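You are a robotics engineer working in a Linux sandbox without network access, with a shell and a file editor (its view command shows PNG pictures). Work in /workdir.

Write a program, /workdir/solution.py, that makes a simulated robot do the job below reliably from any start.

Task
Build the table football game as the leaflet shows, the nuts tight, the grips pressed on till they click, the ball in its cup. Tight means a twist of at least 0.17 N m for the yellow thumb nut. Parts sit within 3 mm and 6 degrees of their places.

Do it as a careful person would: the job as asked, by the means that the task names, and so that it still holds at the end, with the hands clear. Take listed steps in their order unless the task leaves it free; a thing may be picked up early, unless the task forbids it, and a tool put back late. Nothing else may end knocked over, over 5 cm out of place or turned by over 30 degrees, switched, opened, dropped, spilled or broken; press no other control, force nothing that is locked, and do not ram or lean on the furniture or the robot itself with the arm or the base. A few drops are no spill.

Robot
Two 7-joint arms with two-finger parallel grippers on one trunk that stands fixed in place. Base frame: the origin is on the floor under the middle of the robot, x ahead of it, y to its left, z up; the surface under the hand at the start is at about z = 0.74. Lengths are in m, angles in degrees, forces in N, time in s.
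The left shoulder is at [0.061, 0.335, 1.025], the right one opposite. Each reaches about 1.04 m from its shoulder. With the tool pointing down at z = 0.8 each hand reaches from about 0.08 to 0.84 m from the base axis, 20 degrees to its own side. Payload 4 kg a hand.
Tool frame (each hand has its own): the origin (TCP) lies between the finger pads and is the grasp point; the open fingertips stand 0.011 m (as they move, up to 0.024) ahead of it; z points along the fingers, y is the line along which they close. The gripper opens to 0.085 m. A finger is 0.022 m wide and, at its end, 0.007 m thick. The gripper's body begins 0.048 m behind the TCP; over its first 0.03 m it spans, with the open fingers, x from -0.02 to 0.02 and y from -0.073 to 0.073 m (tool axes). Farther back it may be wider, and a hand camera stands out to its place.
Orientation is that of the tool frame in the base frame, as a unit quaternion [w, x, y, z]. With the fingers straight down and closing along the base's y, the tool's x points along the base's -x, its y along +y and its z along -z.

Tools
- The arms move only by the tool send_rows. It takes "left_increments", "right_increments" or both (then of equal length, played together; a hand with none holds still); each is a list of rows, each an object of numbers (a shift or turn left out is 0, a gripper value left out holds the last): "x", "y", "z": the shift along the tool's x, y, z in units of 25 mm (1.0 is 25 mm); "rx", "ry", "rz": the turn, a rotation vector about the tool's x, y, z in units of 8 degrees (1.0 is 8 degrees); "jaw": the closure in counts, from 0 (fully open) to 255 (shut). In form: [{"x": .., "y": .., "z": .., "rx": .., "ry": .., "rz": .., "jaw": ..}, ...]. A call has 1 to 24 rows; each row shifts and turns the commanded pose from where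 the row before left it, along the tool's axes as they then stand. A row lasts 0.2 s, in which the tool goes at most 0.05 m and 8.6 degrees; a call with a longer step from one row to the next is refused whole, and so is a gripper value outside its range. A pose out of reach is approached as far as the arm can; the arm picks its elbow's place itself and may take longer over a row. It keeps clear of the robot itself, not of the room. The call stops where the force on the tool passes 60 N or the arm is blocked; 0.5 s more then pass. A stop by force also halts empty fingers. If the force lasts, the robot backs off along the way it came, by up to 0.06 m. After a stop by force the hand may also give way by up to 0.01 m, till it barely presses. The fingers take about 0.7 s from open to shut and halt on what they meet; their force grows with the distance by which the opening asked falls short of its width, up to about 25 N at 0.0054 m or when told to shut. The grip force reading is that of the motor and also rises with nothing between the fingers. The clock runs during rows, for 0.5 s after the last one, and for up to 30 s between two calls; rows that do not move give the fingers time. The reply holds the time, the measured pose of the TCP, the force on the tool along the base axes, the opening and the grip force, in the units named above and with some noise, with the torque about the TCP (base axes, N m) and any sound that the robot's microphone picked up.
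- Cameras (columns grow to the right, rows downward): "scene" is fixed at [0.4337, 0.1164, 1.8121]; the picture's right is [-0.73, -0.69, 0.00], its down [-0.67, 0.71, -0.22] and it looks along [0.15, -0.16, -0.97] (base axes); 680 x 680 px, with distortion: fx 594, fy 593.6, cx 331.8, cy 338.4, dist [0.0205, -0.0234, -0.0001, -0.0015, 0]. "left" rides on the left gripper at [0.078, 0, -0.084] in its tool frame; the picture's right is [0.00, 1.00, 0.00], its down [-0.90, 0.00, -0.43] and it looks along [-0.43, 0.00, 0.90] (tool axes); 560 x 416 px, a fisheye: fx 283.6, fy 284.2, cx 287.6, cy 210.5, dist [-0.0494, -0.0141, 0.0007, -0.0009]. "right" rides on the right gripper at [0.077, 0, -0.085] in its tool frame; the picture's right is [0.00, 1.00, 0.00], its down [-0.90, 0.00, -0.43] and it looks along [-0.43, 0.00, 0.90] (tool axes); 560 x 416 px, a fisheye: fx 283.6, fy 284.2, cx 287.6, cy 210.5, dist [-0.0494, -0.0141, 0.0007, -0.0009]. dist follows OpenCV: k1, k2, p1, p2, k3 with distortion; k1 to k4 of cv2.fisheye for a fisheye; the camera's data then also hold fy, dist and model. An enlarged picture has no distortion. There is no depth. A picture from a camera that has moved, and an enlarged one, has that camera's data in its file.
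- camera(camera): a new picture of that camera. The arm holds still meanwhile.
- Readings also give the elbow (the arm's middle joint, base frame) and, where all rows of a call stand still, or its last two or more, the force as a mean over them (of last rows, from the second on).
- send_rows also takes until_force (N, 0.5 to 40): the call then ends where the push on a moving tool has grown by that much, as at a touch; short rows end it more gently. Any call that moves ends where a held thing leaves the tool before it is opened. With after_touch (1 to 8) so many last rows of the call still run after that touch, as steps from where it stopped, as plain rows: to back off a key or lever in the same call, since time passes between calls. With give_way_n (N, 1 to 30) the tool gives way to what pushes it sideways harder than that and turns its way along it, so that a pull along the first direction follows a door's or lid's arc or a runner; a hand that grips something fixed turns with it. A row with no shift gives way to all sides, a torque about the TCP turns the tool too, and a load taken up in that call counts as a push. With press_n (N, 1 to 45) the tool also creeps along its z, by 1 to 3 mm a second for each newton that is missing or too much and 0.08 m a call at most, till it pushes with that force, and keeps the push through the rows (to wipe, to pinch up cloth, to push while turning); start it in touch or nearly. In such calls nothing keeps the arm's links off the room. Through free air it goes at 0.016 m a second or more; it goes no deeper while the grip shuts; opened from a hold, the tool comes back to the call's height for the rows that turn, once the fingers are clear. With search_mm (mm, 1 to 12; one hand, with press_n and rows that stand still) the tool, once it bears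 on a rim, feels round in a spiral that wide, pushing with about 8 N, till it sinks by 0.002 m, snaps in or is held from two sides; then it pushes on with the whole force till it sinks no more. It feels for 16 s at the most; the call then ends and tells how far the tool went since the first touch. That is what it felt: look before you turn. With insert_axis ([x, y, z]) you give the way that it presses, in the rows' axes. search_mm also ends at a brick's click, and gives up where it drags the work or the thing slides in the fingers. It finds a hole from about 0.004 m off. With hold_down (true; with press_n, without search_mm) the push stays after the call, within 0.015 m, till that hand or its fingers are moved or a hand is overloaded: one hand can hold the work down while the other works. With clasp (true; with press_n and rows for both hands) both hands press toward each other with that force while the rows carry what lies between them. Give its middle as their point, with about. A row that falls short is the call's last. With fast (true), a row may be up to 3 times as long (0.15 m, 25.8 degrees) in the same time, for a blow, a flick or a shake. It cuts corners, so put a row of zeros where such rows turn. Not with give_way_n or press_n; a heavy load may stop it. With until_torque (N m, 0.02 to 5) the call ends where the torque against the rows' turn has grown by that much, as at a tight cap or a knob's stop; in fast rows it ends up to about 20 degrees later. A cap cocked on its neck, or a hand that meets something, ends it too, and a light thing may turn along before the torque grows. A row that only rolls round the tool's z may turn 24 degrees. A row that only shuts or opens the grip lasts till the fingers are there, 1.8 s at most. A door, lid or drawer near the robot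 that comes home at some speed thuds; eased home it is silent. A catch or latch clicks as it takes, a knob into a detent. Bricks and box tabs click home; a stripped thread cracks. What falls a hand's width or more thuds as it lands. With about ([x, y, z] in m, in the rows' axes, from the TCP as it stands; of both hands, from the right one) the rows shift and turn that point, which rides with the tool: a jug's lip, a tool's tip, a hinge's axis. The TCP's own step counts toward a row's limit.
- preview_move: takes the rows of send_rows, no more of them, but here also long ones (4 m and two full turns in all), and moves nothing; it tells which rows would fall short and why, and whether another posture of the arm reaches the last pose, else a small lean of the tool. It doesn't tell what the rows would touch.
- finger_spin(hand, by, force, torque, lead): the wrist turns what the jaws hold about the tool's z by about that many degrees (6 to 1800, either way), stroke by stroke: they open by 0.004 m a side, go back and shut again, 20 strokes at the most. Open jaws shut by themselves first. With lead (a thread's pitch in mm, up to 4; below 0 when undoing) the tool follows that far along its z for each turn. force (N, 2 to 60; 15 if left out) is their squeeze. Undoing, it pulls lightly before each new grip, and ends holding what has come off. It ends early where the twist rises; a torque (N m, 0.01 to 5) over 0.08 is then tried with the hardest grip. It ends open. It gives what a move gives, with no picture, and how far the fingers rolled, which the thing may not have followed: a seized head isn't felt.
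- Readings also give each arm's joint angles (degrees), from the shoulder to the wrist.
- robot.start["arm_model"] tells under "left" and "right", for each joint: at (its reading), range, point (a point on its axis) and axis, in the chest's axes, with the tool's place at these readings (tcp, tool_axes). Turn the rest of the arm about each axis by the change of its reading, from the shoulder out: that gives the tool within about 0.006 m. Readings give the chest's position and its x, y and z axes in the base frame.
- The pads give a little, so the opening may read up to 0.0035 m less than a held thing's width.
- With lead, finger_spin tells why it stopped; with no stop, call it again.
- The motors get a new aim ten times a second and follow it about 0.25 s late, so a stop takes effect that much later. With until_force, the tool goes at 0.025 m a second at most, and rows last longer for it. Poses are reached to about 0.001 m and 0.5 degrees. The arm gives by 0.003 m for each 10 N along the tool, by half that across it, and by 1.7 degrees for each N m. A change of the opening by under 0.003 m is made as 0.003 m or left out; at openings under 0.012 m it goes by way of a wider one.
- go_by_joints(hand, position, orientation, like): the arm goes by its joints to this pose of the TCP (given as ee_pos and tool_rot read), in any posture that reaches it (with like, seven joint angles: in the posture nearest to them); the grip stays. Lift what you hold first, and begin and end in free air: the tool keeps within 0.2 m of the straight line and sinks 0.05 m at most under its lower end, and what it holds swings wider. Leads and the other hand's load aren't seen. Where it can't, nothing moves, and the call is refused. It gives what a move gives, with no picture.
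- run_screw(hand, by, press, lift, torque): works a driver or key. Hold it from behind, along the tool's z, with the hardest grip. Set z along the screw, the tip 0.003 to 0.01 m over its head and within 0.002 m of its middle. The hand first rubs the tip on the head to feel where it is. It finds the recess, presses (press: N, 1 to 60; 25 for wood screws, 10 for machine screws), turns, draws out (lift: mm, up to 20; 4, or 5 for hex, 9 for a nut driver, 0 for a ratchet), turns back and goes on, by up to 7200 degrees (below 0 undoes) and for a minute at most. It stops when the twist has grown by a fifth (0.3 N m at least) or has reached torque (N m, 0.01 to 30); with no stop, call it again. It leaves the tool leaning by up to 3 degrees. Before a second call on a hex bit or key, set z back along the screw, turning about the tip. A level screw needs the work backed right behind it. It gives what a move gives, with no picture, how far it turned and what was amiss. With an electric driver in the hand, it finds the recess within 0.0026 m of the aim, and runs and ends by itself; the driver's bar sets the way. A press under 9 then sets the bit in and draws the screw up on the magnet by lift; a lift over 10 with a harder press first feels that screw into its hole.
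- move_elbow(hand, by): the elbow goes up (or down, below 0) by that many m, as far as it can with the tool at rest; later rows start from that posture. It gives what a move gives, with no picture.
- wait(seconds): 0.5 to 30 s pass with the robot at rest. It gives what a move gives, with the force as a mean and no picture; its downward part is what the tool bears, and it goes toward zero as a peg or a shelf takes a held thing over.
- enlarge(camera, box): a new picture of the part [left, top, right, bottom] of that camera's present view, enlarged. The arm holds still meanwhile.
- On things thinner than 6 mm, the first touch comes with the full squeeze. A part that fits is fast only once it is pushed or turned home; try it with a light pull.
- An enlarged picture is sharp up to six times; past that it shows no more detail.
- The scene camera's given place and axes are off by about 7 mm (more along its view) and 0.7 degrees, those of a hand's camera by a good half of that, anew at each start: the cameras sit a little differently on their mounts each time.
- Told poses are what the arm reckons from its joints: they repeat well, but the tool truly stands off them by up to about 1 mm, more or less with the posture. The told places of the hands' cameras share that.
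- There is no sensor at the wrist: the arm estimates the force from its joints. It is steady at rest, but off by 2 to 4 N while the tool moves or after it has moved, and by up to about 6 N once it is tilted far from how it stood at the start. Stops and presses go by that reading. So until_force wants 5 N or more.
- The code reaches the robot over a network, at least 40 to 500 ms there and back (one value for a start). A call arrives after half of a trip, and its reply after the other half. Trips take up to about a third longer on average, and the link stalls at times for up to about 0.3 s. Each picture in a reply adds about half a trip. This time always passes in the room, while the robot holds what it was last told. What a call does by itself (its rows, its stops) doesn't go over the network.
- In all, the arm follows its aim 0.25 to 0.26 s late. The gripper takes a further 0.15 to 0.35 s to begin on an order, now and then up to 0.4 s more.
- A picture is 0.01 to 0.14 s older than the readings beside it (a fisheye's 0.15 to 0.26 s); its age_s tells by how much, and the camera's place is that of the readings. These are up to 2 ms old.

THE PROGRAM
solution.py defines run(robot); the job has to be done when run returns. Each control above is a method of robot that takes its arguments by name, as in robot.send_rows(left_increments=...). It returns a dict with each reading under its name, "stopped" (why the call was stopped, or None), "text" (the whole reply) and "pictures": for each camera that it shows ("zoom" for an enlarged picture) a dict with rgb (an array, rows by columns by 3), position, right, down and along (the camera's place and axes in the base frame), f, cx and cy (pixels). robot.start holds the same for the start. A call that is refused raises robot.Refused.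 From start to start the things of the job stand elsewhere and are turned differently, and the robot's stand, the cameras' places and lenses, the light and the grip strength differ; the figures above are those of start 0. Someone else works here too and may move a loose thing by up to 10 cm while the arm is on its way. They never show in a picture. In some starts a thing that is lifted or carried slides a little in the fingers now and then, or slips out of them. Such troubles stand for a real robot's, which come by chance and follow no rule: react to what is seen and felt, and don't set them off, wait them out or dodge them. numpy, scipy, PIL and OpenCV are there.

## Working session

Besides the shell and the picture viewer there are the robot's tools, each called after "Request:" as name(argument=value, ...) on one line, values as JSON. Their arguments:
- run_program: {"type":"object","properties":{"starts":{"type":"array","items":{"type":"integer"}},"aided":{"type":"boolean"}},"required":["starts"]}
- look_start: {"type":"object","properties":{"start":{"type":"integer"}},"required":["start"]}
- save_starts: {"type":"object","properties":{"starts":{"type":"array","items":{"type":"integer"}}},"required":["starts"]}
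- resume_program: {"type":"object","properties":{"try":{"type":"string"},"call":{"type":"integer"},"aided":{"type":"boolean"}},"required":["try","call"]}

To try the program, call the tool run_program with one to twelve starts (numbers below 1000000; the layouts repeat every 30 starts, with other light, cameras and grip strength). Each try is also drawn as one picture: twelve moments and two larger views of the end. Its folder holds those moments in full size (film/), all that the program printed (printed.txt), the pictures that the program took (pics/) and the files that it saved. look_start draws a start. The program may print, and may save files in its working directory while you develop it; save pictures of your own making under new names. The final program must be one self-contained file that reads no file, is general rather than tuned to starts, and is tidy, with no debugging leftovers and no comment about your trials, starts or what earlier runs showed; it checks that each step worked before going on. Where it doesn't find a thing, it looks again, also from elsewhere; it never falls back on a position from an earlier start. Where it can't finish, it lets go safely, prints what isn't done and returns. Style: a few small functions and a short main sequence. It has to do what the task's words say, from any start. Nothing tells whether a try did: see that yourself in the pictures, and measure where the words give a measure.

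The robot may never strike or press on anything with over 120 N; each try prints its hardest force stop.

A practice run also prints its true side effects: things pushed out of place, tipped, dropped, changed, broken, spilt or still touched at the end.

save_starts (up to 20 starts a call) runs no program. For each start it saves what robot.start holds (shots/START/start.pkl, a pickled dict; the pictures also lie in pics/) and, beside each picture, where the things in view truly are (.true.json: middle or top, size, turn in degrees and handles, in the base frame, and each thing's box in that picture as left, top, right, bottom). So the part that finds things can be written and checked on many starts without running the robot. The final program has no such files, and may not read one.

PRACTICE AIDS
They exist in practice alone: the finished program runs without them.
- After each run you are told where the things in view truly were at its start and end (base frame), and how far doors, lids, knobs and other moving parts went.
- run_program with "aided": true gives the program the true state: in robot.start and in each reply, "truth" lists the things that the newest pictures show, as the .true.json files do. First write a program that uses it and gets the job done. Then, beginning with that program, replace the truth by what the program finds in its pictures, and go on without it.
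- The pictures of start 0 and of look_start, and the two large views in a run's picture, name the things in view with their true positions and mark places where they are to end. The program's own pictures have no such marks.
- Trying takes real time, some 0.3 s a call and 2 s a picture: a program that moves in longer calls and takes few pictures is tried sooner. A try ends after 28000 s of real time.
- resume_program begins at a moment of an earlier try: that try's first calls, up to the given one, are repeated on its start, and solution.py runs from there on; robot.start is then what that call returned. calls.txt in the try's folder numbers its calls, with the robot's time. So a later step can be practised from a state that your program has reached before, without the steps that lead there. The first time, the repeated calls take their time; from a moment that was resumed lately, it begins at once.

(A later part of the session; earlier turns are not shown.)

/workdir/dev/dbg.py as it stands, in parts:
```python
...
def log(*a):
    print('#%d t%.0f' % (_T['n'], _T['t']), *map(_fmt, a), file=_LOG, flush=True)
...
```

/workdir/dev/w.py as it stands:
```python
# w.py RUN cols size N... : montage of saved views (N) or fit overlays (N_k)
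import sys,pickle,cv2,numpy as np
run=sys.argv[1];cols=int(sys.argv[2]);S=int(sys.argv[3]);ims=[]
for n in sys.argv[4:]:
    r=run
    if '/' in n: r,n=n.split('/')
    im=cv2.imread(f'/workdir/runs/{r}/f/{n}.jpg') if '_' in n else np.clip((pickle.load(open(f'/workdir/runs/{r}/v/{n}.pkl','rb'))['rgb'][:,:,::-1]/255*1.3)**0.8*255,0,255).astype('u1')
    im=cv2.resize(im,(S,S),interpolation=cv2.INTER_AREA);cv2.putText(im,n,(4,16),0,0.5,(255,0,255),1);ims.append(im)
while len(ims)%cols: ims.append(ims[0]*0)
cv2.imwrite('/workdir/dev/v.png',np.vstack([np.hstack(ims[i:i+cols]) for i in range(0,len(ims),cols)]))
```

Request:
run_program(starts=[136,137,139,140,142,143,144,146,147,149])

```text
start 136: the program ran to its end; ended at 2815 s after 1031 calls; force stops 0; side effects: tf grip3 on the floor; picture: runs/032_start136/film.png
truly, at the start (base frame, m): football cabinet middle [0.78, 0.023, 0.784], turned -85.0 degrees; red defence rod middle [0.713, 0.334, 0.783], turned -90.0 degrees; blue attack rod middle [0.736, 0.294, 0.783], turned 90.0 degrees; red attack rod middle [0.713, 0.426, 0.783], turned -90.0 degrees; blue defence rod middle [0.736, 0.386, 0.783], turned 90.0 degrees; red goal middle [0.703, -0.445, 0.766], turned -114.0 degrees; red score bar middle [0.543, -0.194, 0.757], turned 2.0 degrees; top rail middle [0.533, 0.066, 0.746], turned -90.0 degrees; blue goal middle [0.863, -0.25, 0.766], turned 129.0 degrees; blue score bar middle [0.593, -0.196, 0.757], turned 16.0 degrees; top rail middle [0.585, 0.101, 0.746], turned -86.0 degrees; small ball middle [0.623, 0.36, 0.795], turned -90.0 degrees; red rod grip middle [0.764, -0.214, 0.749], turned -90.0 degrees; blue rod grip middle [0.706, -0.321, 0.749], turned 57.0 degrees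; red rod grip middle [0.597, -0.288, 0.749], turned -91.0 degrees; blue rod grip middle [0.514, -0.314, 0.749], turned 95.0 degrees
truly, at the end (base frame, m): football cabinet middle [0.53, -0.053, 0.784], turned -95.0 degrees; red defence rod middle [0.529, 0.047, 0.786], turned -95.0 degrees; blue attack rod middle [0.543, -0.021, 0.786], turned 85.0 degrees; red attack rod middle [0.515, -0.084, 0.786], turned -95.0 degrees; blue defence rod middle [0.555, -0.154, 0.786], turned 85.0 degrees; red goal middle [0.558, 0.103, 0.778], turned 85.0 degrees; red score bar middle [0.504, -0.523, 0.757], turned -178.0 degrees; top rail middle [0.63, -0.062, 0.81], turned -95.0 degrees; blue goal middle [0.531, -0.211, 0.778], turned -96.0 degrees; blue score bar middle [0.586, -0.389, 0.757], turned -119.0 degrees; top rail middle [0.459, -0.047, 0.81], turned 85.0 degrees; small ball middle [0.623, 0.36, 0.795], turned -90.0 degrees; red rod grip middle [0.389, -0.073, 0.798], turned -95.0 degrees; blue rod grip middle [0.681, -0.165, 0.798], turned 85.0 degrees; red rod grip middle [0.403, 0.058, 0.798], turned -95.0 degrees; blue rod grip middle [0.406, -0.516, 0.01], turned -92.0 degrees
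blue grip: the blue grip slipped out of the fingers
blue grip: no way is found to move the blue grip
blue grip: the blue grip has slid in the fingers
blue grip: no way is found to move the blue grip
blue grip: the blue grip isn't where it was
blue grip: the blue grip has slid in the fingers
blue grip: the blue grip has slid in the fingers
blue grip: no way is found to move the blue grip

start 137: the program ran to its end; ended at 1542 s after 538 calls; force stops 0; side effects: none; picture: runs/032_start137/film.png
truly, at the start (base frame, m): football cabinet middle [0.756, 0.083, 0.784], turned 93.0 degrees; red defence rod middle [0.663, 0.334, 0.783], turned -90.0 degrees; blue attack rod middle [0.686, 0.294, 0.783], turned 90.0 degrees; red attack rod middle [0.663, 0.426, 0.783], turned -90.0 degrees; blue defence rod middle [0.686, 0.386, 0.783], turned 90.0 degrees; red goal middle [0.536, -0.388, 0.766], turned -95.0 degrees; red score bar middle [0.533, -0.197, 0.757], turned 8.0 degrees; top rail middle [0.579, 0.115, 0.746], turned -82.0 degrees; blue goal middle [0.684, -0.21, 0.766], turned -71.0 degrees; blue score bar middle [0.853, -0.185, 0.757], turned 157.0 degrees; top rail middle [0.467, 0.387, 0.746], turned -92.0 degrees; small ball middle [0.573, 0.36, 0.795], turned -90.0 degrees; red rod grip middle [0.709, -0.289, 0.749], turned -72.0 degrees; blue rod grip middle [0.632, -0.294, 0.749], turned 87.0 degrees; red rod grip middle [0.472, -0.216, 0.749], turned -79.0 degrees; blue rod grip middle [0.503, -0.298, 0.749], turned 74.0 degrees
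truly, at the end (base frame, m): football cabinet middle [0.528, -0.054, 0.784], turned 90.0 degrees; red defence rod middle [0.663, 0.334, 0.783], turned -90.0 degrees; blue attack rod middle [0.686, 0.294, 0.783], turned 90.0 degrees; red attack rod middle [0.663, 0.426, 0.783], turned -90.0 degrees; blue defence rod middle [0.686, 0.386, 0.783], turned 90.0 degrees; red goal middle [0.515, -0.211, 0.778], turned -90.0 degrees; red score bar middle [0.491, -0.456, 0.757], turned -127.0 degrees; top rail middle [0.685, 0.517, 0.746], turned -15.0 degrees; blue goal middle [0.787, -0.472, 0.775], turned -162.0 degrees; blue score bar middle [0.853, -0.185, 0.757], turned 157.0 degrees; top rail middle [0.467, 0.387, 0.746], turned -92.0 degrees; small ball middle [0.573, 0.36, 0.795], turned -90.0 degrees; red rod grip middle [0.709, -0.289, 0.749], turned -72.0 degrees; blue rod grip middle [0.632, -0.294, 0.749], turned 87.0 degrees; red rod grip middle [0.468, -0.528, 0.749], turned -80.0 degrees; blue rod grip middle [0.503, -0.298, 0.749], turned 74.0 degrees
blue goal: the blue goal slipped out of the fingers
blue goal: the blue goal isn't where it was
blue goal: the blue goal isn't where it was
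blue goal: the blue goal isn't where it was
blue goal: the blue goal isn't where it was
blue goal: the blue goal isn't where it was
blue goal: the blue goal isn't where it was
blue goal: the blue goal isn't where it was

start 139: the program ran to its end; ended at 1262 s after 479 calls; force stops 0; side effects: none; picture: runs/032_start139/film.png
truly, at the start (base frame, m): football cabinet middle [0.723, -0.033, 0.784], turned -78.0 degrees; red defence rod middle [0.663, 0.234, 0.783], turned -90.0 degrees; blue attack rod middle [0.686, 0.194, 0.783], turned 90.0 degrees; red attack rod middle [0.663, 0.326, 0.783], turned -90.0 degrees; blue defence rod middle [0.686, 0.286, 0.783], turned 90.0 degrees; red goal middle [0.567, -0.286, 0.766], turned 7.0 degrees; red score bar middle [0.758, -0.457, 0.757], turned -100.0 degrees; top rail middle [0.476, 0.081, 0.746], turned -89.0 degrees; blue goal middle [0.903, -0.294, 0.766], turned 129.0 degrees; blue score bar middle [0.491, -0.547, 0.757], turned 55.0 degrees; top rail middle [0.533, -0.063, 0.746], turned -88.0 degrees; small ball middle [0.573, 0.26, 0.795], turned -90.0 degrees; red rod grip middle [0.719, -0.381, 0.749], turned -93.0 degrees; blue rod grip middle [0.739, -0.289, 0.749], turned 57.0 degrees; red rod grip middle [0.626, -0.449, 0.749], turned -114.0 degrees; blue rod grip middle [0.553, -0.439, 0.749], turned 74.0 degrees
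truly, at the end (base frame, m): football cabinet middle [0.503, -0.056, 0.784], turned -89.0 degrees; red defence rod middle [0.651, 0.215, 0.791], turned -90.0 degrees; blue attack rod middle [0.686, 0.194, 0.783], turned 90.0 degrees; red attack rod middle [0.663, 0.326, 0.783], turned -90.0 degrees; blue defence rod middle [0.686, 0.286, 0.783], turned 90.0 degrees; red goal middle [0.513, 0.102, 0.778], turned 91.0 degrees; red score bar middle [0.758, -0.457, 0.757], turned -100.0 degrees; top rail middle [0.715, 0.471, 0.746], turned 30.0 degrees; blue goal middle [0.521, -0.213, 0.778], turned -89.0 degrees; blue score bar middle [0.491, -0.547, 0.757], turned 55.0 degrees; top rail middle [0.528, 0.408, 0.746], turned 60.0 degrees; small ball middle [0.573, 0.26, 0.795], turned -90.0 degrees; red rod grip middle [0.719, -0.381, 0.749], turned -93.0 degrees; blue rod grip middle [0.739, -0.289, 0.749], turned 57.0 degrees; red rod grip middle [0.626, -0.449, 0.749], turned -114.0 degrees; blue rod grip middle [0.553, -0.439, 0.749], turned 74.0 degrees
red defence rod: the red defence rod slipped out of the fingers
red defence rod: no way is found to move the red defence rod
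red defence rod: no way is found to move the red defence rod
red defence rod: no way is found to move the red defence rod
red defence rod: no way is found to move the red defence rod
red defence rod: no way is found to move the red defence rod
red defence rod: no way is found to move the red defence rod
red defence rod: no way is found to move the red defence rod

start 140: the program ran to its end; ended at 1913 s after 714 calls; force stops 0; side effects: none; picture: runs/032_start140/film.png
truly, at the start (base frame, m): football cabinet middle [0.731, 0.182, 0.784], turned -91.0 degrees; red defence rod middle [0.663, 0.434, 0.783], turned -90.0 degrees; blue attack rod middle [0.686, 0.394, 0.783], turned 90.0 degrees; red attack rod middle [0.663, 0.526, 0.783], turned -90.0 degrees; blue defence rod middle [0.686, 0.486, 0.783], turned 90.0 degrees; red goal middle [0.828, -0.081, 0.766], turned -153.0 degrees; red score bar middle [0.45, -0.076, 0.757], turned 2.0 degrees; top rail middle [0.466, 0.181, 0.746], turned -95.0 degrees; blue goal middle [0.77, -0.291, 0.766], turned 82.0 degrees; blue score bar middle [0.62, -0.117, 0.757], turned 55.0 degrees; top rail middle [0.558, 0.099, 0.746], turned -80.0 degrees; small ball middle [0.573, 0.46, 0.795], turned -90.0 degrees; red rod grip middle [0.805, -0.197, 0.749], turned -83.0 degrees; blue rod grip middle [0.649, -0.197, 0.749], turned 60.0 degrees; red rod grip middle [0.652, -0.259, 0.749], turned -108.0 degrees; blue rod grip middle [0.55, -0.243, 0.749], turned 91.0 degrees
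truly, at the end (base frame, m): football cabinet middle [0.498, -0.057, 0.784], turned -89.0 degrees; red defence rod middle [0.501, 0.041, 0.786], turned -89.0 degrees; blue attack rod middle [0.525, -0.024, 0.786], turned 91.0 degrees; red attack rod middle [0.503, -0.09, 0.786], turned -89.0 degrees; blue defence rod middle [0.526, 0.063, 0.795], turned 91.0 degrees; red goal middle [0.511, 0.101, 0.778], turned 90.0 degrees; red score bar middle [0.536, -0.354, 0.757], turned 2.0 degrees; top rail middle [0.487, 0.348, 0.746], turned -105.0 degrees; blue goal middle [0.515, -0.214, 0.778], turned -89.0 degrees; blue score bar middle [0.634, -0.365, 0.757], turned 55.0 degrees; top rail middle [0.49, 0.519, 0.746], turned 75.0 degrees; small ball middle [0.573, 0.46, 0.795], turned -90.0 degrees; red rod grip middle [0.805, -0.197, 0.749], turned -83.0 degrees; blue rod grip middle [0.611, -0.421, 0.749], turned 61.0 degrees; red rod grip middle [0.689, -0.306, 0.75], turned 120.0 degrees; blue rod grip middle [0.475, -0.36, 0.749], turned -180.0 degrees
blue goal: the blue goal slipped out of the fingers
blue defence rod: the blue defence rod slipped out of the fingers
blue defence rod: no way is found to move the blue defence rod
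blue defence rod: no way is found to move the blue defence rod
blue defence rod: no way is found to move the blue defence rod
blue defence rod: no way is found to move the blue defence rod
blue defence rod: no way is found to move the blue defence rod
blue defence rod: no way is found to move the blue defence rod
blue defence rod: no way is found to move the blue defence rod

start 142: the program ran to its end; ended at 1095 s after 457 calls; force stops 0; side effects: none; picture: runs/032_start142/film.png
truly, at the start (base frame, m): football cabinet middle [0.69, -0.013, 0.784], turned -87.0 degrees; red defence rod middle [0.663, 0.234, 0.783], turned -90.0 degrees; blue attack rod middle [0.686, 0.194, 0.783], turned 90.0 degrees; red attack rod middle [0.663, 0.326, 0.783], turned -90.0 degrees; blue defence rod middle [0.686, 0.286, 0.783], turned 90.0 degrees; red goal middle [0.644, -0.305, 0.766], turned -10.0 degrees; red score bar middle [0.634, -0.528, 0.757], turned 80.0 degrees; top rail middle [0.46, -0.058, 0.746], turned -94.0 degrees; blue goal middle [0.812, -0.283, 0.766], turned -69.0 degrees; blue score bar middle [0.482, -0.307, 0.757], turned 12.0 degrees; top rail middle [0.516, -0.022, 0.746], turned 88.0 degrees; small ball middle [0.573, 0.26, 0.795], turned -90.0 degrees; red rod grip middle [0.834, -0.405, 0.749], turned -72.0 degrees; blue rod grip middle [0.631, -0.413, 0.749], turned 75.0 degrees; red rod grip middle [0.567, -0.357, 0.749], turned -104.0 degrees; blue rod grip middle [0.548, -0.433, 0.749], turned 72.0 degrees
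truly, at the end (base frame, m): football cabinet middle [0.499, -0.059, 0.784], turned -91.0 degrees; red defence rod middle [0.663, 0.234, 0.783], turned -90.0 degrees; blue attack rod middle [0.686, 0.194, 0.783], turned 90.0 degrees; red attack rod middle [0.663, 0.326, 0.783], turned -90.0 degrees; blue defence rod middle [0.686, 0.286, 0.783], turned 90.0 degrees; red goal middle [0.549, -0.161, 0.789], turned 26.0 degrees; red score bar middle [0.634, -0.528, 0.757], turned 80.0 degrees; top rail middle [0.725, 0.407, 0.746], turned -15.0 degrees; blue goal middle [0.812, -0.283, 0.766], turned -69.0 degrees; blue score bar middle [0.478, -0.364, 0.757], turned -32.0 degrees; top rail middle [0.495, 0.327, 0.746], turned 75.0 degrees; small ball middle [0.573, 0.26, 0.795], turned -90.0 degrees; red rod grip middle [0.834, -0.405, 0.749], turned -72.0 degrees; blue rod grip middle [0.631, -0.413, 0.749], turned 75.0 degrees; red rod grip middle [0.567, -0.357, 0.749], turned -104.0 degrees; blue rod grip middle [0.548, -0.433, 0.749], turned 72.0 degrees
red goal: the red goal slipped out of the fingers
red goal: the red goal isn't where it was
red goal: the red goal isn't found
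red goal: the red goal isn't where it was
red goal: the red goal isn't found
red goal: the red goal isn't found
red goal: the red goal isn't where it was
red goal: the red goal isn't found

start 143: the program ran to its end; ended at 2932 s after 1138 calls; force stops 0; side effects: none; picture: runs/032_start143/film.png
truly, at the start (base frame, m): football cabinet middle [0.662, 0.087, 0.784], turned -88.0 degrees; red defence rod middle [0.663, 0.334, 0.783], turned -90.0 degrees; blue attack rod middle [0.686, 0.294, 0.783], turned 90.0 degrees; red attack rod middle [0.663, 0.426, 0.783], turned -90.0 degrees; blue defence rod middle [0.686, 0.386, 0.783], turned 90.0 degrees; red goal middle [0.648, -0.403, 0.766], turned -95.0 degrees; red score bar middle [0.471, -0.205, 0.757], turned 29.0 degrees; top rail middle [0.441, 0.064, 0.746], turned -90.0 degrees; blue goal middle [0.849, 0.024, 0.766], turned 21.0 degrees; blue score bar middle [0.618, -0.187, 0.757], turned -161.0 degrees; top rail middle [0.51, 0.076, 0.746], turned -88.0 degrees; small ball middle [0.573, 0.36, 0.795], turned -90.0 degrees; red rod grip middle [0.742, -0.252, 0.749], turned -64.0 degrees; blue rod grip middle [0.646, -0.327, 0.749], turned 76.0 degrees; red rod grip middle [0.557, -0.307, 0.749], turned -112.0 degrees; blue rod grip middle [0.468, -0.304, 0.749], turned 67.0 degrees
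truly, at the end (base frame, m): football cabinet middle [0.496, -0.055, 0.784], turned -90.0 degrees; red defence rod middle [0.498, 0.044, 0.786], turned -90.0 degrees; blue attack rod middle [0.523, -0.022, 0.786], turned 89.0 degrees; red attack rod middle [0.498, -0.088, 0.786], turned -90.0 degrees; blue defence rod middle [0.523, -0.154, 0.786], turned 90.0 degrees; red goal middle [0.511, 0.103, 0.778], turned 90.0 degrees; red score bar middle [0.511, 0.092, 0.821], turned -90.0 degrees; top rail middle [0.425, -0.055, 0.81], turned -90.0 degrees; blue goal middle [0.511, -0.212, 0.778], turned -90.0 degrees; blue score bar middle [0.511, -0.201, 0.821], turned 90.0 degrees; top rail middle [0.597, -0.056, 0.81], turned 90.0 degrees; small ball middle [0.402, -0.055, 0.795], turned -93.0 degrees; red rod grip middle [0.372, -0.087, 0.798], turned -90.0 degrees; blue rod grip middle [0.65, -0.154, 0.798], turned 90.0 degrees; red rod grip middle [0.372, 0.044, 0.798], turned -90.0 degrees; blue rod grip middle [0.649, -0.023, 0.798], turned 89.0 degrees
thumb nut: the thumb nut slipped out of the fingers
red grip: the red grip slipped out of the fingers
small ball: the small ball slipped out of the fingers
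small ball: the small ball isn't found
small ball: the small ball isn't found
small ball: the small ball isn't found
small ball: the small ball isn't found
small ball: the small ball isn't found
small ball: the small ball isn't found
small ball: the small ball isn't found

start 144: the program ran to its end; ended at 3086 s after 1065 calls; force stops 0; side effects: none; picture: runs/032_start144/film.png
truly, at the start (base frame, m): football cabinet middle [0.718, 0.061, 0.784], turned 93.0 degrees; red defence rod middle [0.663, 0.334, 0.783], turned -90.0 degrees; blue attack rod middle [0.686, 0.294, 0.783], turned 90.0 degrees; red attack rod middle [0.663, 0.426, 0.783], turned -90.0 degrees; blue defence rod middle [0.686, 0.386, 0.783], turned 90.0 degrees; red goal middle [0.644, -0.214, 0.766], turned 13.0 degrees; red score bar middle [0.464, -0.13, 0.757], turned 146.0 degrees; top rail middle [0.47, 0.099, 0.746], turned 95.0 degrees; blue goal middle [0.816, -0.395, 0.766], turned 172.0 degrees; blue score bar middle [0.552, -0.174, 0.757], turned 172.0 degrees; top rail middle [0.549, 0.12, 0.746], turned -82.0 degrees; small ball middle [0.573, 0.36, 0.795], turned -90.0 degrees; red rod grip middle [0.779, -0.254, 0.749], turned -82.0 degrees; blue rod grip middle [0.643, -0.286, 0.749], turned 95.0 degrees; red rod grip middle [0.491, -0.243, 0.749], turned -73.0 degrees; blue rod grip middle [0.524, -0.367, 0.749], turned 67.0 degrees
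truly, at the end (base frame, m): football cabinet middle [0.527, -0.057, 0.784], turned 90.0 degrees; red defence rod middle [0.524, -0.156, 0.786], turned 90.0 degrees; blue attack rod middle [0.5, -0.09, 0.786], turned -91.0 degrees; red attack rod middle [0.525, -0.024, 0.786], turned 90.0 degrees; blue defence rod middle [0.502, 0.041, 0.786], turned -90.0 degrees; red goal middle [0.512, -0.215, 0.778], turned -90.0 degrees; red score bar middle [0.512, -0.203, 0.821], turned 90.0 degrees; top rail middle [0.427, -0.057, 0.81], turned 90.0 degrees; blue goal middle [0.514, 0.1, 0.778], turned 89.0 degrees; blue score bar middle [0.471, 0.007, 0.791], turned 21.0 degrees; top rail middle [0.599, -0.058, 0.81], turned -90.0 degrees; small ball middle [0.573, 0.36, 0.795], turned -90.0 degrees; red rod grip middle [0.651, -0.156, 0.798], turned 90.0 degrees; blue rod grip middle [0.375, 0.042, 0.798], turned -90.0 degrees; red rod grip middle [0.652, -0.025, 0.798], turned 90.0 degrees; blue rod grip middle [0.374, -0.089, 0.798], turned -91.0 degrees
red goal: the fingers missed the thumb nut
blue defence rod: the blue defence rod slipped out of the fingers
blue score bar: the blue score bar slipped out of the fingers
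blue score bar: no way is found to move the blue score bar
blue score bar: the blue score bar isn't found
blue score bar: no way is found to move the blue score bar
blue score bar: the blue score bar isn't found
blue score bar: the blue score bar isn't found
blue score bar: no way is found to move the blue score bar
blue score bar: no way is found to move the blue score bar

start 146: the program ran to its end; ended at 2691 s after 967 calls; force stops 0; side effects: tf scorer0 on the floor; picture: runs/032_start146/film.png
truly, at the start (base frame, m): football cabinet middle [0.734, 0.005, 0.784], turned -97.0 degrees; red defence rod middle [0.663, 0.284, 0.783], turned -90.0 degrees; blue attack rod middle [0.686, 0.244, 0.783], turned 90.0 degrees; red attack rod middle [0.663, 0.376, 0.783], turned -90.0 degrees; blue defence rod middle [0.686, 0.336, 0.783], turned 90.0 degrees; red goal middle [0.531, -0.542, 0.766], turned 146.0 degrees; red score bar middle [0.428, -0.314, 0.757], turned -177.0 degrees; top rail middle [0.565, 0.059, 0.746], turned -89.0 degrees; blue goal middle [0.779, -0.281, 0.766], turned -83.0 degrees; blue score bar middle [0.652, -0.264, 0.757], turned -47.0 degrees; top rail middle [0.521, -0.057, 0.746], turned 91.0 degrees; small ball middle [0.573, 0.31, 0.795], turned -90.0 degrees; red rod grip middle [0.779, -0.348, 0.749], turned -118.0 degrees; blue rod grip middle [0.636, -0.381, 0.749], turned 91.0 degrees; red rod grip middle [0.537, -0.288, 0.749], turned -66.0 degrees; blue rod grip middle [0.511, -0.352, 0.749], turned 88.0 degrees
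truly, at the end (base frame, m): football cabinet middle [0.5, -0.058, 0.784], turned -91.0 degrees; red defence rod middle [0.503, 0.04, 0.786], turned -91.0 degrees; blue attack rod middle [0.528, -0.025, 0.786], turned 90.0 degrees; red attack rod middle [0.503, -0.091, 0.786], turned -90.0 degrees; blue defence rod middle [0.527, -0.158, 0.786], turned 90.0 degrees; red goal middle [0.517, 0.099, 0.778], turned 89.0 degrees; red score bar middle [-0.107, -0.239, 0.007], turned -78.0 degrees; top rail middle [0.601, -0.06, 0.81], turned -91.0 degrees; blue goal middle [0.514, -0.216, 0.778], turned -91.0 degrees; blue score bar middle [0.655, -0.314, 0.757], turned -92.0 degrees; top rail middle [0.429, -0.058, 0.81], turned 89.0 degrees; small ball middle [0.573, 0.31, 0.795], turned -90.0 degrees; red rod grip middle [0.377, -0.09, 0.798], turned -91.0 degrees; blue rod grip middle [0.654, -0.026, 0.798], turned 90.0 degrees; red rod grip middle [0.377, 0.041, 0.798], turned -91.0 degrees; blue rod grip middle [0.654, -0.158, 0.798], turned 90.0 degrees
red goal: the top rail slipped out of the fingers
top rail: the top rail slipped out of the fingers
thumb nut: the thumb nut slipped out of the fingers
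red score bar: the red score bar slipped out of the fingers
red score bar: the red score bar isn't found
red score bar: the red score bar isn't found
red score bar: the red score bar isn't found
red score bar: the red score bar isn't found
red score bar: no way is found to move the red score bar
red score bar: the red score bar isn't found

start 147: the program ran to its end; ended at 3115 s after 1090 calls; force stops 1, the hardest at 60 N; side effects: none; picture: runs/032_start147/film.png
truly, at the start (base frame, m): football cabinet middle [0.673, 0.062, 0.784], turned -93.0 degrees; red defence rod middle [0.663, 0.334, 0.783], turned -90.0 degrees; blue attack rod middle [0.686, 0.294, 0.783], turned 90.0 degrees; red attack rod middle [0.663, 0.426, 0.783], turned -90.0 degrees; blue defence rod middle [0.686, 0.386, 0.783], turned 90.0 degrees; red goal middle [0.617, -0.232, 0.766], turned -87.0 degrees; red score bar middle [0.565, -0.403, 0.757], turned -34.0 degrees; top rail middle [0.447, 0.155, 0.746], turned -90.0 degrees; blue goal middle [0.69, -0.378, 0.766], turned 42.0 degrees; blue score bar middle [0.619, -0.172, 0.757], turned 79.0 degrees; top rail middle [0.518, 0.065, 0.746], turned -88.0 degrees; small ball middle [0.573, 0.36, 0.795], turned -90.0 degrees; red rod grip middle [0.73, -0.284, 0.749], turned -85.0 degrees; blue rod grip middle [0.656, -0.285, 0.749], turned 96.0 degrees; red rod grip middle [0.476, -0.173, 0.749], turned -88.0 degrees; blue rod grip middle [0.472, -0.221, 0.749], turned 84.0 degrees
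truly, at the end (base frame, m): football cabinet middle [0.496, -0.056, 0.784], turned -90.0 degrees; red defence rod middle [0.5, 0.043, 0.786], turned -90.0 degrees; blue attack rod middle [0.524, -0.023, 0.786], turned 90.0 degrees; red attack rod middle [0.499, -0.089, 0.786], turned -90.0 degrees; blue defence rod middle [0.523, -0.154, 0.786], turned 90.0 degrees; red goal middle [0.511, 0.101, 0.778], turned 89.0 degrees; red score bar middle [0.565, -0.403, 0.757], turned -34.0 degrees; top rail middle [0.424, -0.055, 0.81], turned -90.0 degrees; blue goal middle [0.511, -0.213, 0.778], turned -90.0 degrees; blue score bar middle [0.651, -0.458, 0.757], turned 79.0 degrees; top rail middle [0.598, -0.057, 0.81], turned -90.0 degrees; small ball middle [0.573, 0.36, 0.795], turned -90.0 degrees; red rod grip middle [0.373, -0.088, 0.798], turned -90.0 degrees; blue rod grip middle [0.649, -0.154, 0.798], turned 90.0 degrees; red rod grip middle [0.373, 0.042, 0.798], turned -90.0 degrees; blue rod grip middle [0.635, -0.053, 0.75], turned -65.0 degrees
red goal: the top rail slipped out of the fingers
red goal: the left hand doesn't get there
red goal: the left hand doesn't get there
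red goal: the red goal slipped out of the fingers
blue goal: the blue goal slipped out of the fingers
blue defence rod: the blue defence rod slipped out of the fingers
blue defence rod: the blue defence rod isn't seen to sit right
top rail: the top rail slipped out of the fingers
blue grip: the blue grip slipped out of the fingers
blue grip: no way is found to move the blue grip

start 149: the program ran to its end; ended at 1934 s after 680 calls; force stops 3, the hardest at 60 N; side effects: none; picture: runs/032_start149/film.png
truly, at the start (base frame, m): football cabinet middle [0.726, 0.027, 0.784], turned -88.0 degrees; red defence rod middle [0.663, 0.284, 0.783], turned -90.0 degrees; blue attack rod middle [0.686, 0.244, 0.783], turned 90.0 degrees; red attack rod middle [0.663, 0.376, 0.783], turned -90.0 degrees; blue defence rod middle [0.686, 0.336, 0.783], turned 90.0 degrees; red goal middle [0.577, -0.242, 0.766], turned 12.0 degrees; red score bar middle [0.49, -0.189, 0.757], turned -5.0 degrees; top rail middle [0.44, -0.028, 0.746], turned -90.0 degrees; blue goal middle [0.759, -0.415, 0.766], turned 57.0 degrees; blue score bar middle [0.687, -0.524, 0.757], turned 120.0 degrees; top rail middle [0.543, 0.069, 0.746], turned -106.0 degrees; small ball middle [0.573, 0.31, 0.795], turned -90.0 degrees; red rod grip middle [0.715, -0.222, 0.749], turned -66.0 degrees; blue rod grip middle [0.733, -0.329, 0.749], turned 82.0 degrees; red rod grip middle [0.605, -0.401, 0.749], turned -85.0 degrees; blue rod grip middle [0.59, -0.337, 0.749], turned 94.0 degrees
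truly, at the end (base frame, m): football cabinet middle [0.497, -0.057, 0.784], turned -90.0 degrees; red defence rod middle [0.663, 0.284, 0.783], turned -90.0 degrees; blue attack rod middle [0.686, 0.244, 0.783], turned 90.0 degrees; red attack rod middle [0.663, 0.376, 0.783], turned -90.0 degrees; blue defence rod middle [0.686, 0.336, 0.783], turned 90.0 degrees; red goal middle [0.512, 0.101, 0.778], turned 90.0 degrees; red score bar middle [0.632, -0.467, 0.757], turned -50.0 degrees; top rail middle [0.451, 0.337, 0.746], turned -90.0 degrees; blue goal middle [0.67, -0.262, 0.768], turned -151.0 degrees; blue score bar middle [0.687, -0.524, 0.757], turned 120.0 degrees; top rail middle [0.65, 0.454, 0.747], turned 14.0 degrees; small ball middle [0.573, 0.31, 0.795], turned -90.0 degrees; red rod grip middle [0.723, -0.192, 0.75], turned -85.0 degrees; blue rod grip middle [0.733, -0.329, 0.749], turned 82.0 degrees; red rod grip middle [0.605, -0.401, 0.749], turned -85.0 degrees; blue rod grip middle [0.59, -0.337, 0.749], turned 94.0 degrees
red goal: the fingers missed the top rail
red goal: the left hand doesn't get there
red goal: the red goal slipped out of the fingers
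blue goal: the blue goal slipped out of the fingers
blue goal: the blue goal isn't where it was
blue goal: the blue goal isn't where it was
blue goal: the blue goal isn't where it was
blue goal: the blue goal isn't where it was
blue goal: the blue goal isn't where it was
blue goal: the blue goal isn't where it was
```

```bash
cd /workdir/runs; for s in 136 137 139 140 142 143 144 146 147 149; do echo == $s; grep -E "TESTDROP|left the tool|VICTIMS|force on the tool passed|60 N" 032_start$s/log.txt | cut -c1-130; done
```

```text
== 136
#0 t0 VICTIMS [17, 18, 15]
#665 t2012 TESTDROP blue grip [514.2 -327.7 875.7 y-8.3 s46.3]
== 137
#0 t0 VICTIMS [17, 1, 8]
#218 t588 TESTDROP blue goal [720.0 -408.3 861.3 y-55.7 s32.1]
== 139
#0 t0 VICTIMS [16, 2, 18]
#254 t621 TESTDROP red defence rod [660.9 214.5 898.5 y179.7 s0.1]
== 140
#0 t0 VICTIMS [17, 1, 5]
#278 t705 TESTDROP blue goal [624.5 -122.6 863.6 y-161.0 s0.2]
#461 t1104 TESTDROP blue defence rod [512.2 70.7 904.0 y0.5 s32.0]
== 142
#0 t0 VICTIMS [5, 9, 0]
#198 t451 TESTDROP red goal [539.0 -173.5 875.7 y51.1 s40.1]
== 143
#0 t0 VICTIMS [18, 12, 9]
#449 t1083 TESTDROP thumb nut [732.1 -396.5 822.7 y2.2 s15.5]
#613 t1980 TESTDROP red grip [679.8 -210.0 872.3 y-159.2 s7.7]
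#886 t2469 TESTDROP small ball [403.1 -55.3 832.9 y-0.1 s0.3]
== 144
#0 t0 VICTIMS [17, 18, 5]
#371 t844 TESTDROP blue defence rod [669.0 363.8 897.8 y-7.5 s7.6]
#824 t2452 TESTDROP blue score bar [475.8 -20.7 868.4 y-0.6 s7.9]
== 146
#0 t0 VICTIMS [18, 6, 16]
#357 t744 TESTDROP top rail [473.7 285.1 869.9 y89.5 s36.8]
#540 t1622 STOPPED stopped in row 6 (right hand): the held thing left the tool; the commanded pose is now the measured one
#777 t2226 TESTDROP red score bar [451.4 -270.3 875.7 y-156.6 s39.8]
== 147
#0 t0 VICTIMS [5, 18, 15]
#113 t281 STOPPED stopped in row 4 (left hand): the held thing left the tool; the commanded pose is now the measured one
#262 t682 STOPPED stopped in row 4 (left hand): the force on the tool passed its limit at 60 N (the readings are from after the st
#262 t682 SHORT l [604.6 581.4 876.5 y30.0 s60.1] off [0. 0. 0.] F [ 4.3 -0.7 -0.1] T [0.42, 0.17, -0.25] o 0.0848 0.1 J [-54  64 
#351 t884 STOPPED stopped in row 17 (right hand): the held thing left the tool; the commanded pose is now the measured one
#419 t1032 STOPPED stopped in row 5 (right hand): the held thing left the tool; the commanded pose is now the measured one
#564 t1292 TESTDROP blue defence rod [610.1 249.5 900.3 y-0.1 s16.4]
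#692 t1658 STOPPED stopped in row 24 (left hand): the held thing left the tool; the commanded pose is now the measured one
#792 t1861 set down r [727.1 -347.7 767.2 y14.6 s15.0] off [ 0.2 -0.1  1.3] F [-0.6  1.1  5.9] T [0.03, 0.06, -0.27] o 0.0249 31.8
#823 t1976 spin r [426.1 -186.8 847.6 y159.8 s1.1] off [0. 0. 0.] F [-1.7 -1.   0.2] T [0.28, -0.15, -0.13] o 0.0381 0.1 J [  63  
#824 t2035 spin r [425.0 -186.1 846.2 y159.5 s0.5] off [0. 0. 0.] F [-0.8  0.5  1. ] T [0.0, -0.22, -0.09] o 0.0381 0 J [  64   40
#825 t2089 spin r [425.1 -186.7 845.0 y-100.9 s1.2] off [0. 0. 0.] F [-0.9  0.3  0.1] T [0.28, -0.3, -0.14] o 0.0372 0.1 J [ 46  3
#848 t2197 spin r [597.2 -186.1 843.5 y179.9 s1.1] off [0. 0. 0.] F [-0.6 -0.1  0.4] T [0.27, -0.01, -0.17] o 0.0361 0 J [  39   5
#849 t2257 spin r [597.5 -186.6 841.6 y179.8 s1.2] off [0. 0. 0.] F [ 0.  -0.6  1.4] T [0.19, 0.02, -0.05] o 0.0361 0 J [  39   51
#850 t2309 spin r [597.6 -186.3 840.6 y-56.2 s1.1] off [0. 0. 0.] F [0.1 0.5 1.4] T [-0.01, 0.03, -0.13] o 0.0361 0 J [ 23  45  14
#866 t2347 set down r [727.3 -347.2 767.6 y15.3 s15.2] off [0. 0. 0.] F [1.1 0.5 2. ] T [0.11, 0.22, -0.1] o 0.0244 31.7 J [-13  5
#891 t2449 spin r [425.3 73.8 843.7 y-150.7 s1.5] off [0. 0. 0.] F [-0.4 -0.6  0.2] T [0.19, -0.09, -0.26] o 0.0372 0 J [  67   47
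#892 t2521 spin r [425.9 73.9 841.4 y-151.0 s0.9] off [0. 0. 0.] F [-0.6 -0.1  0.4] T [0.21, -0.05, -0.12] o 0.0361 0.1 J [  68   
#893 t2581 spin r [424.9 72.9 840.3 y97.4 s0.5] off [0. 0. 0.] F [-1.6  0.5  0.5] T [0.02, -0.2, -0.21] o 0.0361 0 J [ 34  46 -25 
#916 t2680 spin r [596.9 74.0 847.5 y-129.9 s0.6] off [0. 0. 0.] F [0.  0.8 0.8] T [-0.11, 0.01, -0.17] o 0.0372 0 J [  44   61   
#917 t2739 spin r [597.0 74.1 845.6 y-130.5 s0.9] off [0. 0. 0.] F [-0.5  0.2 -0.7] T [0.19, -0.02, -0.21] o 0.0372 0 J [  45   61
#918 t2805 spin r [596.8 73.7 843.5 y0.7 s0.7] off [0. 0. 0.] F [ 0.6  0.1 -1.5] T [0.17, 0.01, -0.23] o 0.0364 0.1 J [ 37  60   1
#941 t2849 rod backed l [633.6 -82.0 811.2 y0.2 s25.0] off [-0.2  0.2 -0. ] F [-0.6 -1.9  0.8] T [0.66, -0.09, 0.0] o 0 25.4 J [ 1
#985 t2927 rod backed l [633.9 48.0 810.6 y-0.2 s25.0] off [-0.1 -0.1 -0.3] F [-1.1 -0.3  0.5] T [0.5, -0.12, 0.08] o 0 26.5 J [  
#1024 t2998 rod backed l [387.5 -147.2 811.3 y-0.1 s25.1] off [-0.2  0.3  0. ] F [-2.  -2.3 -0.4] T [0.45, -0.21, 0.2] o 0 22 J [ 
#1058 t3057 TESTDROP blue grip [698.7 -31.6 865.3 y-0.2 s31.8]
== 149
#0 t0 VICTIMS [7, 1, 4]
#109 t326 STOPPED stopped in row 1 (left hand): the force on the tool passed its limit at 60 N (the readings are from after the st
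#153 t446 set down l [450.4 396.1 766.3 y-89.8 s0.2] off [0.3 0.1 1. ] F [ 0.1 -1.8  2. ] T [0.4, -0.14, -0.07] o 0.0139 33 J [-19
#176 t507 set down l [586.2 461.6 771.6 y15.0 s59.9] off [-0.1 -0.4 -0.2] F [-1.3 -1.1 -0.2] T [-0.21, -0.62, -0.02] o 0.0121 32.4
#178 t510 STOPPED stopped in row 4 (left hand): the force on the tool passed its limit at 60 N (the readings are from after the st
#180 t513 STOPPED stopped in row 2 (left hand): the force on the tool passed its limit at 60 N (the readings are from after the st
#180 t513 SHORT l [574.1 500.3 811.3 y14.7 s60.9] off [0. 0. 0.] F [-0.8 -2.  -0.1] T [-0.1, -0.43, 0.16] o 0.0853 0.1 J [-51  70 
#273 t747 STOPPED stopped in row 6 (right hand): the held thing left the tool; the commanded pose is now the measured one
#339 t901 TESTDROP blue goal [731.6 -384.2 855.3 y72.9 s11.6]
```

```bash
cd /workdir/dev; cat > q7.py <<'E'
import sys,glob,os,re,subprocess
# last study view of each failed run
o=[]
for s in (137,139,140,142,144,147,149,136,143):
    L=open(f'/workdir/runs/032_start{s}/log.txt').read()
    n=[int(x) for x in re.findall(r'#(\d+) t\d+ locate',L)]
    have=sorted(int(os.path.basename(f)[:-4]) for f in glob.glob(f'/workdir/runs/032_start{s}/v/*.pkl'))
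    t=[int(x) for x in re.findall(r'#(\d+) t\d+ TROUBLE .* slipped',L)][-1]
    k=min(x for x in n if x>t)
    o.append(f'032_start{s}/{k}')
print(o);subprocess.run(['python3','w.py','x','3','400']+o)
E
python3 q7.py
```

```text
['032_start137/253', '032_start139/287', '032_start140/494', '032_start142/229', '032_start144/857', '032_start147/1090', '032_start149/374', '032_start136/698', '032_start143/919']
```

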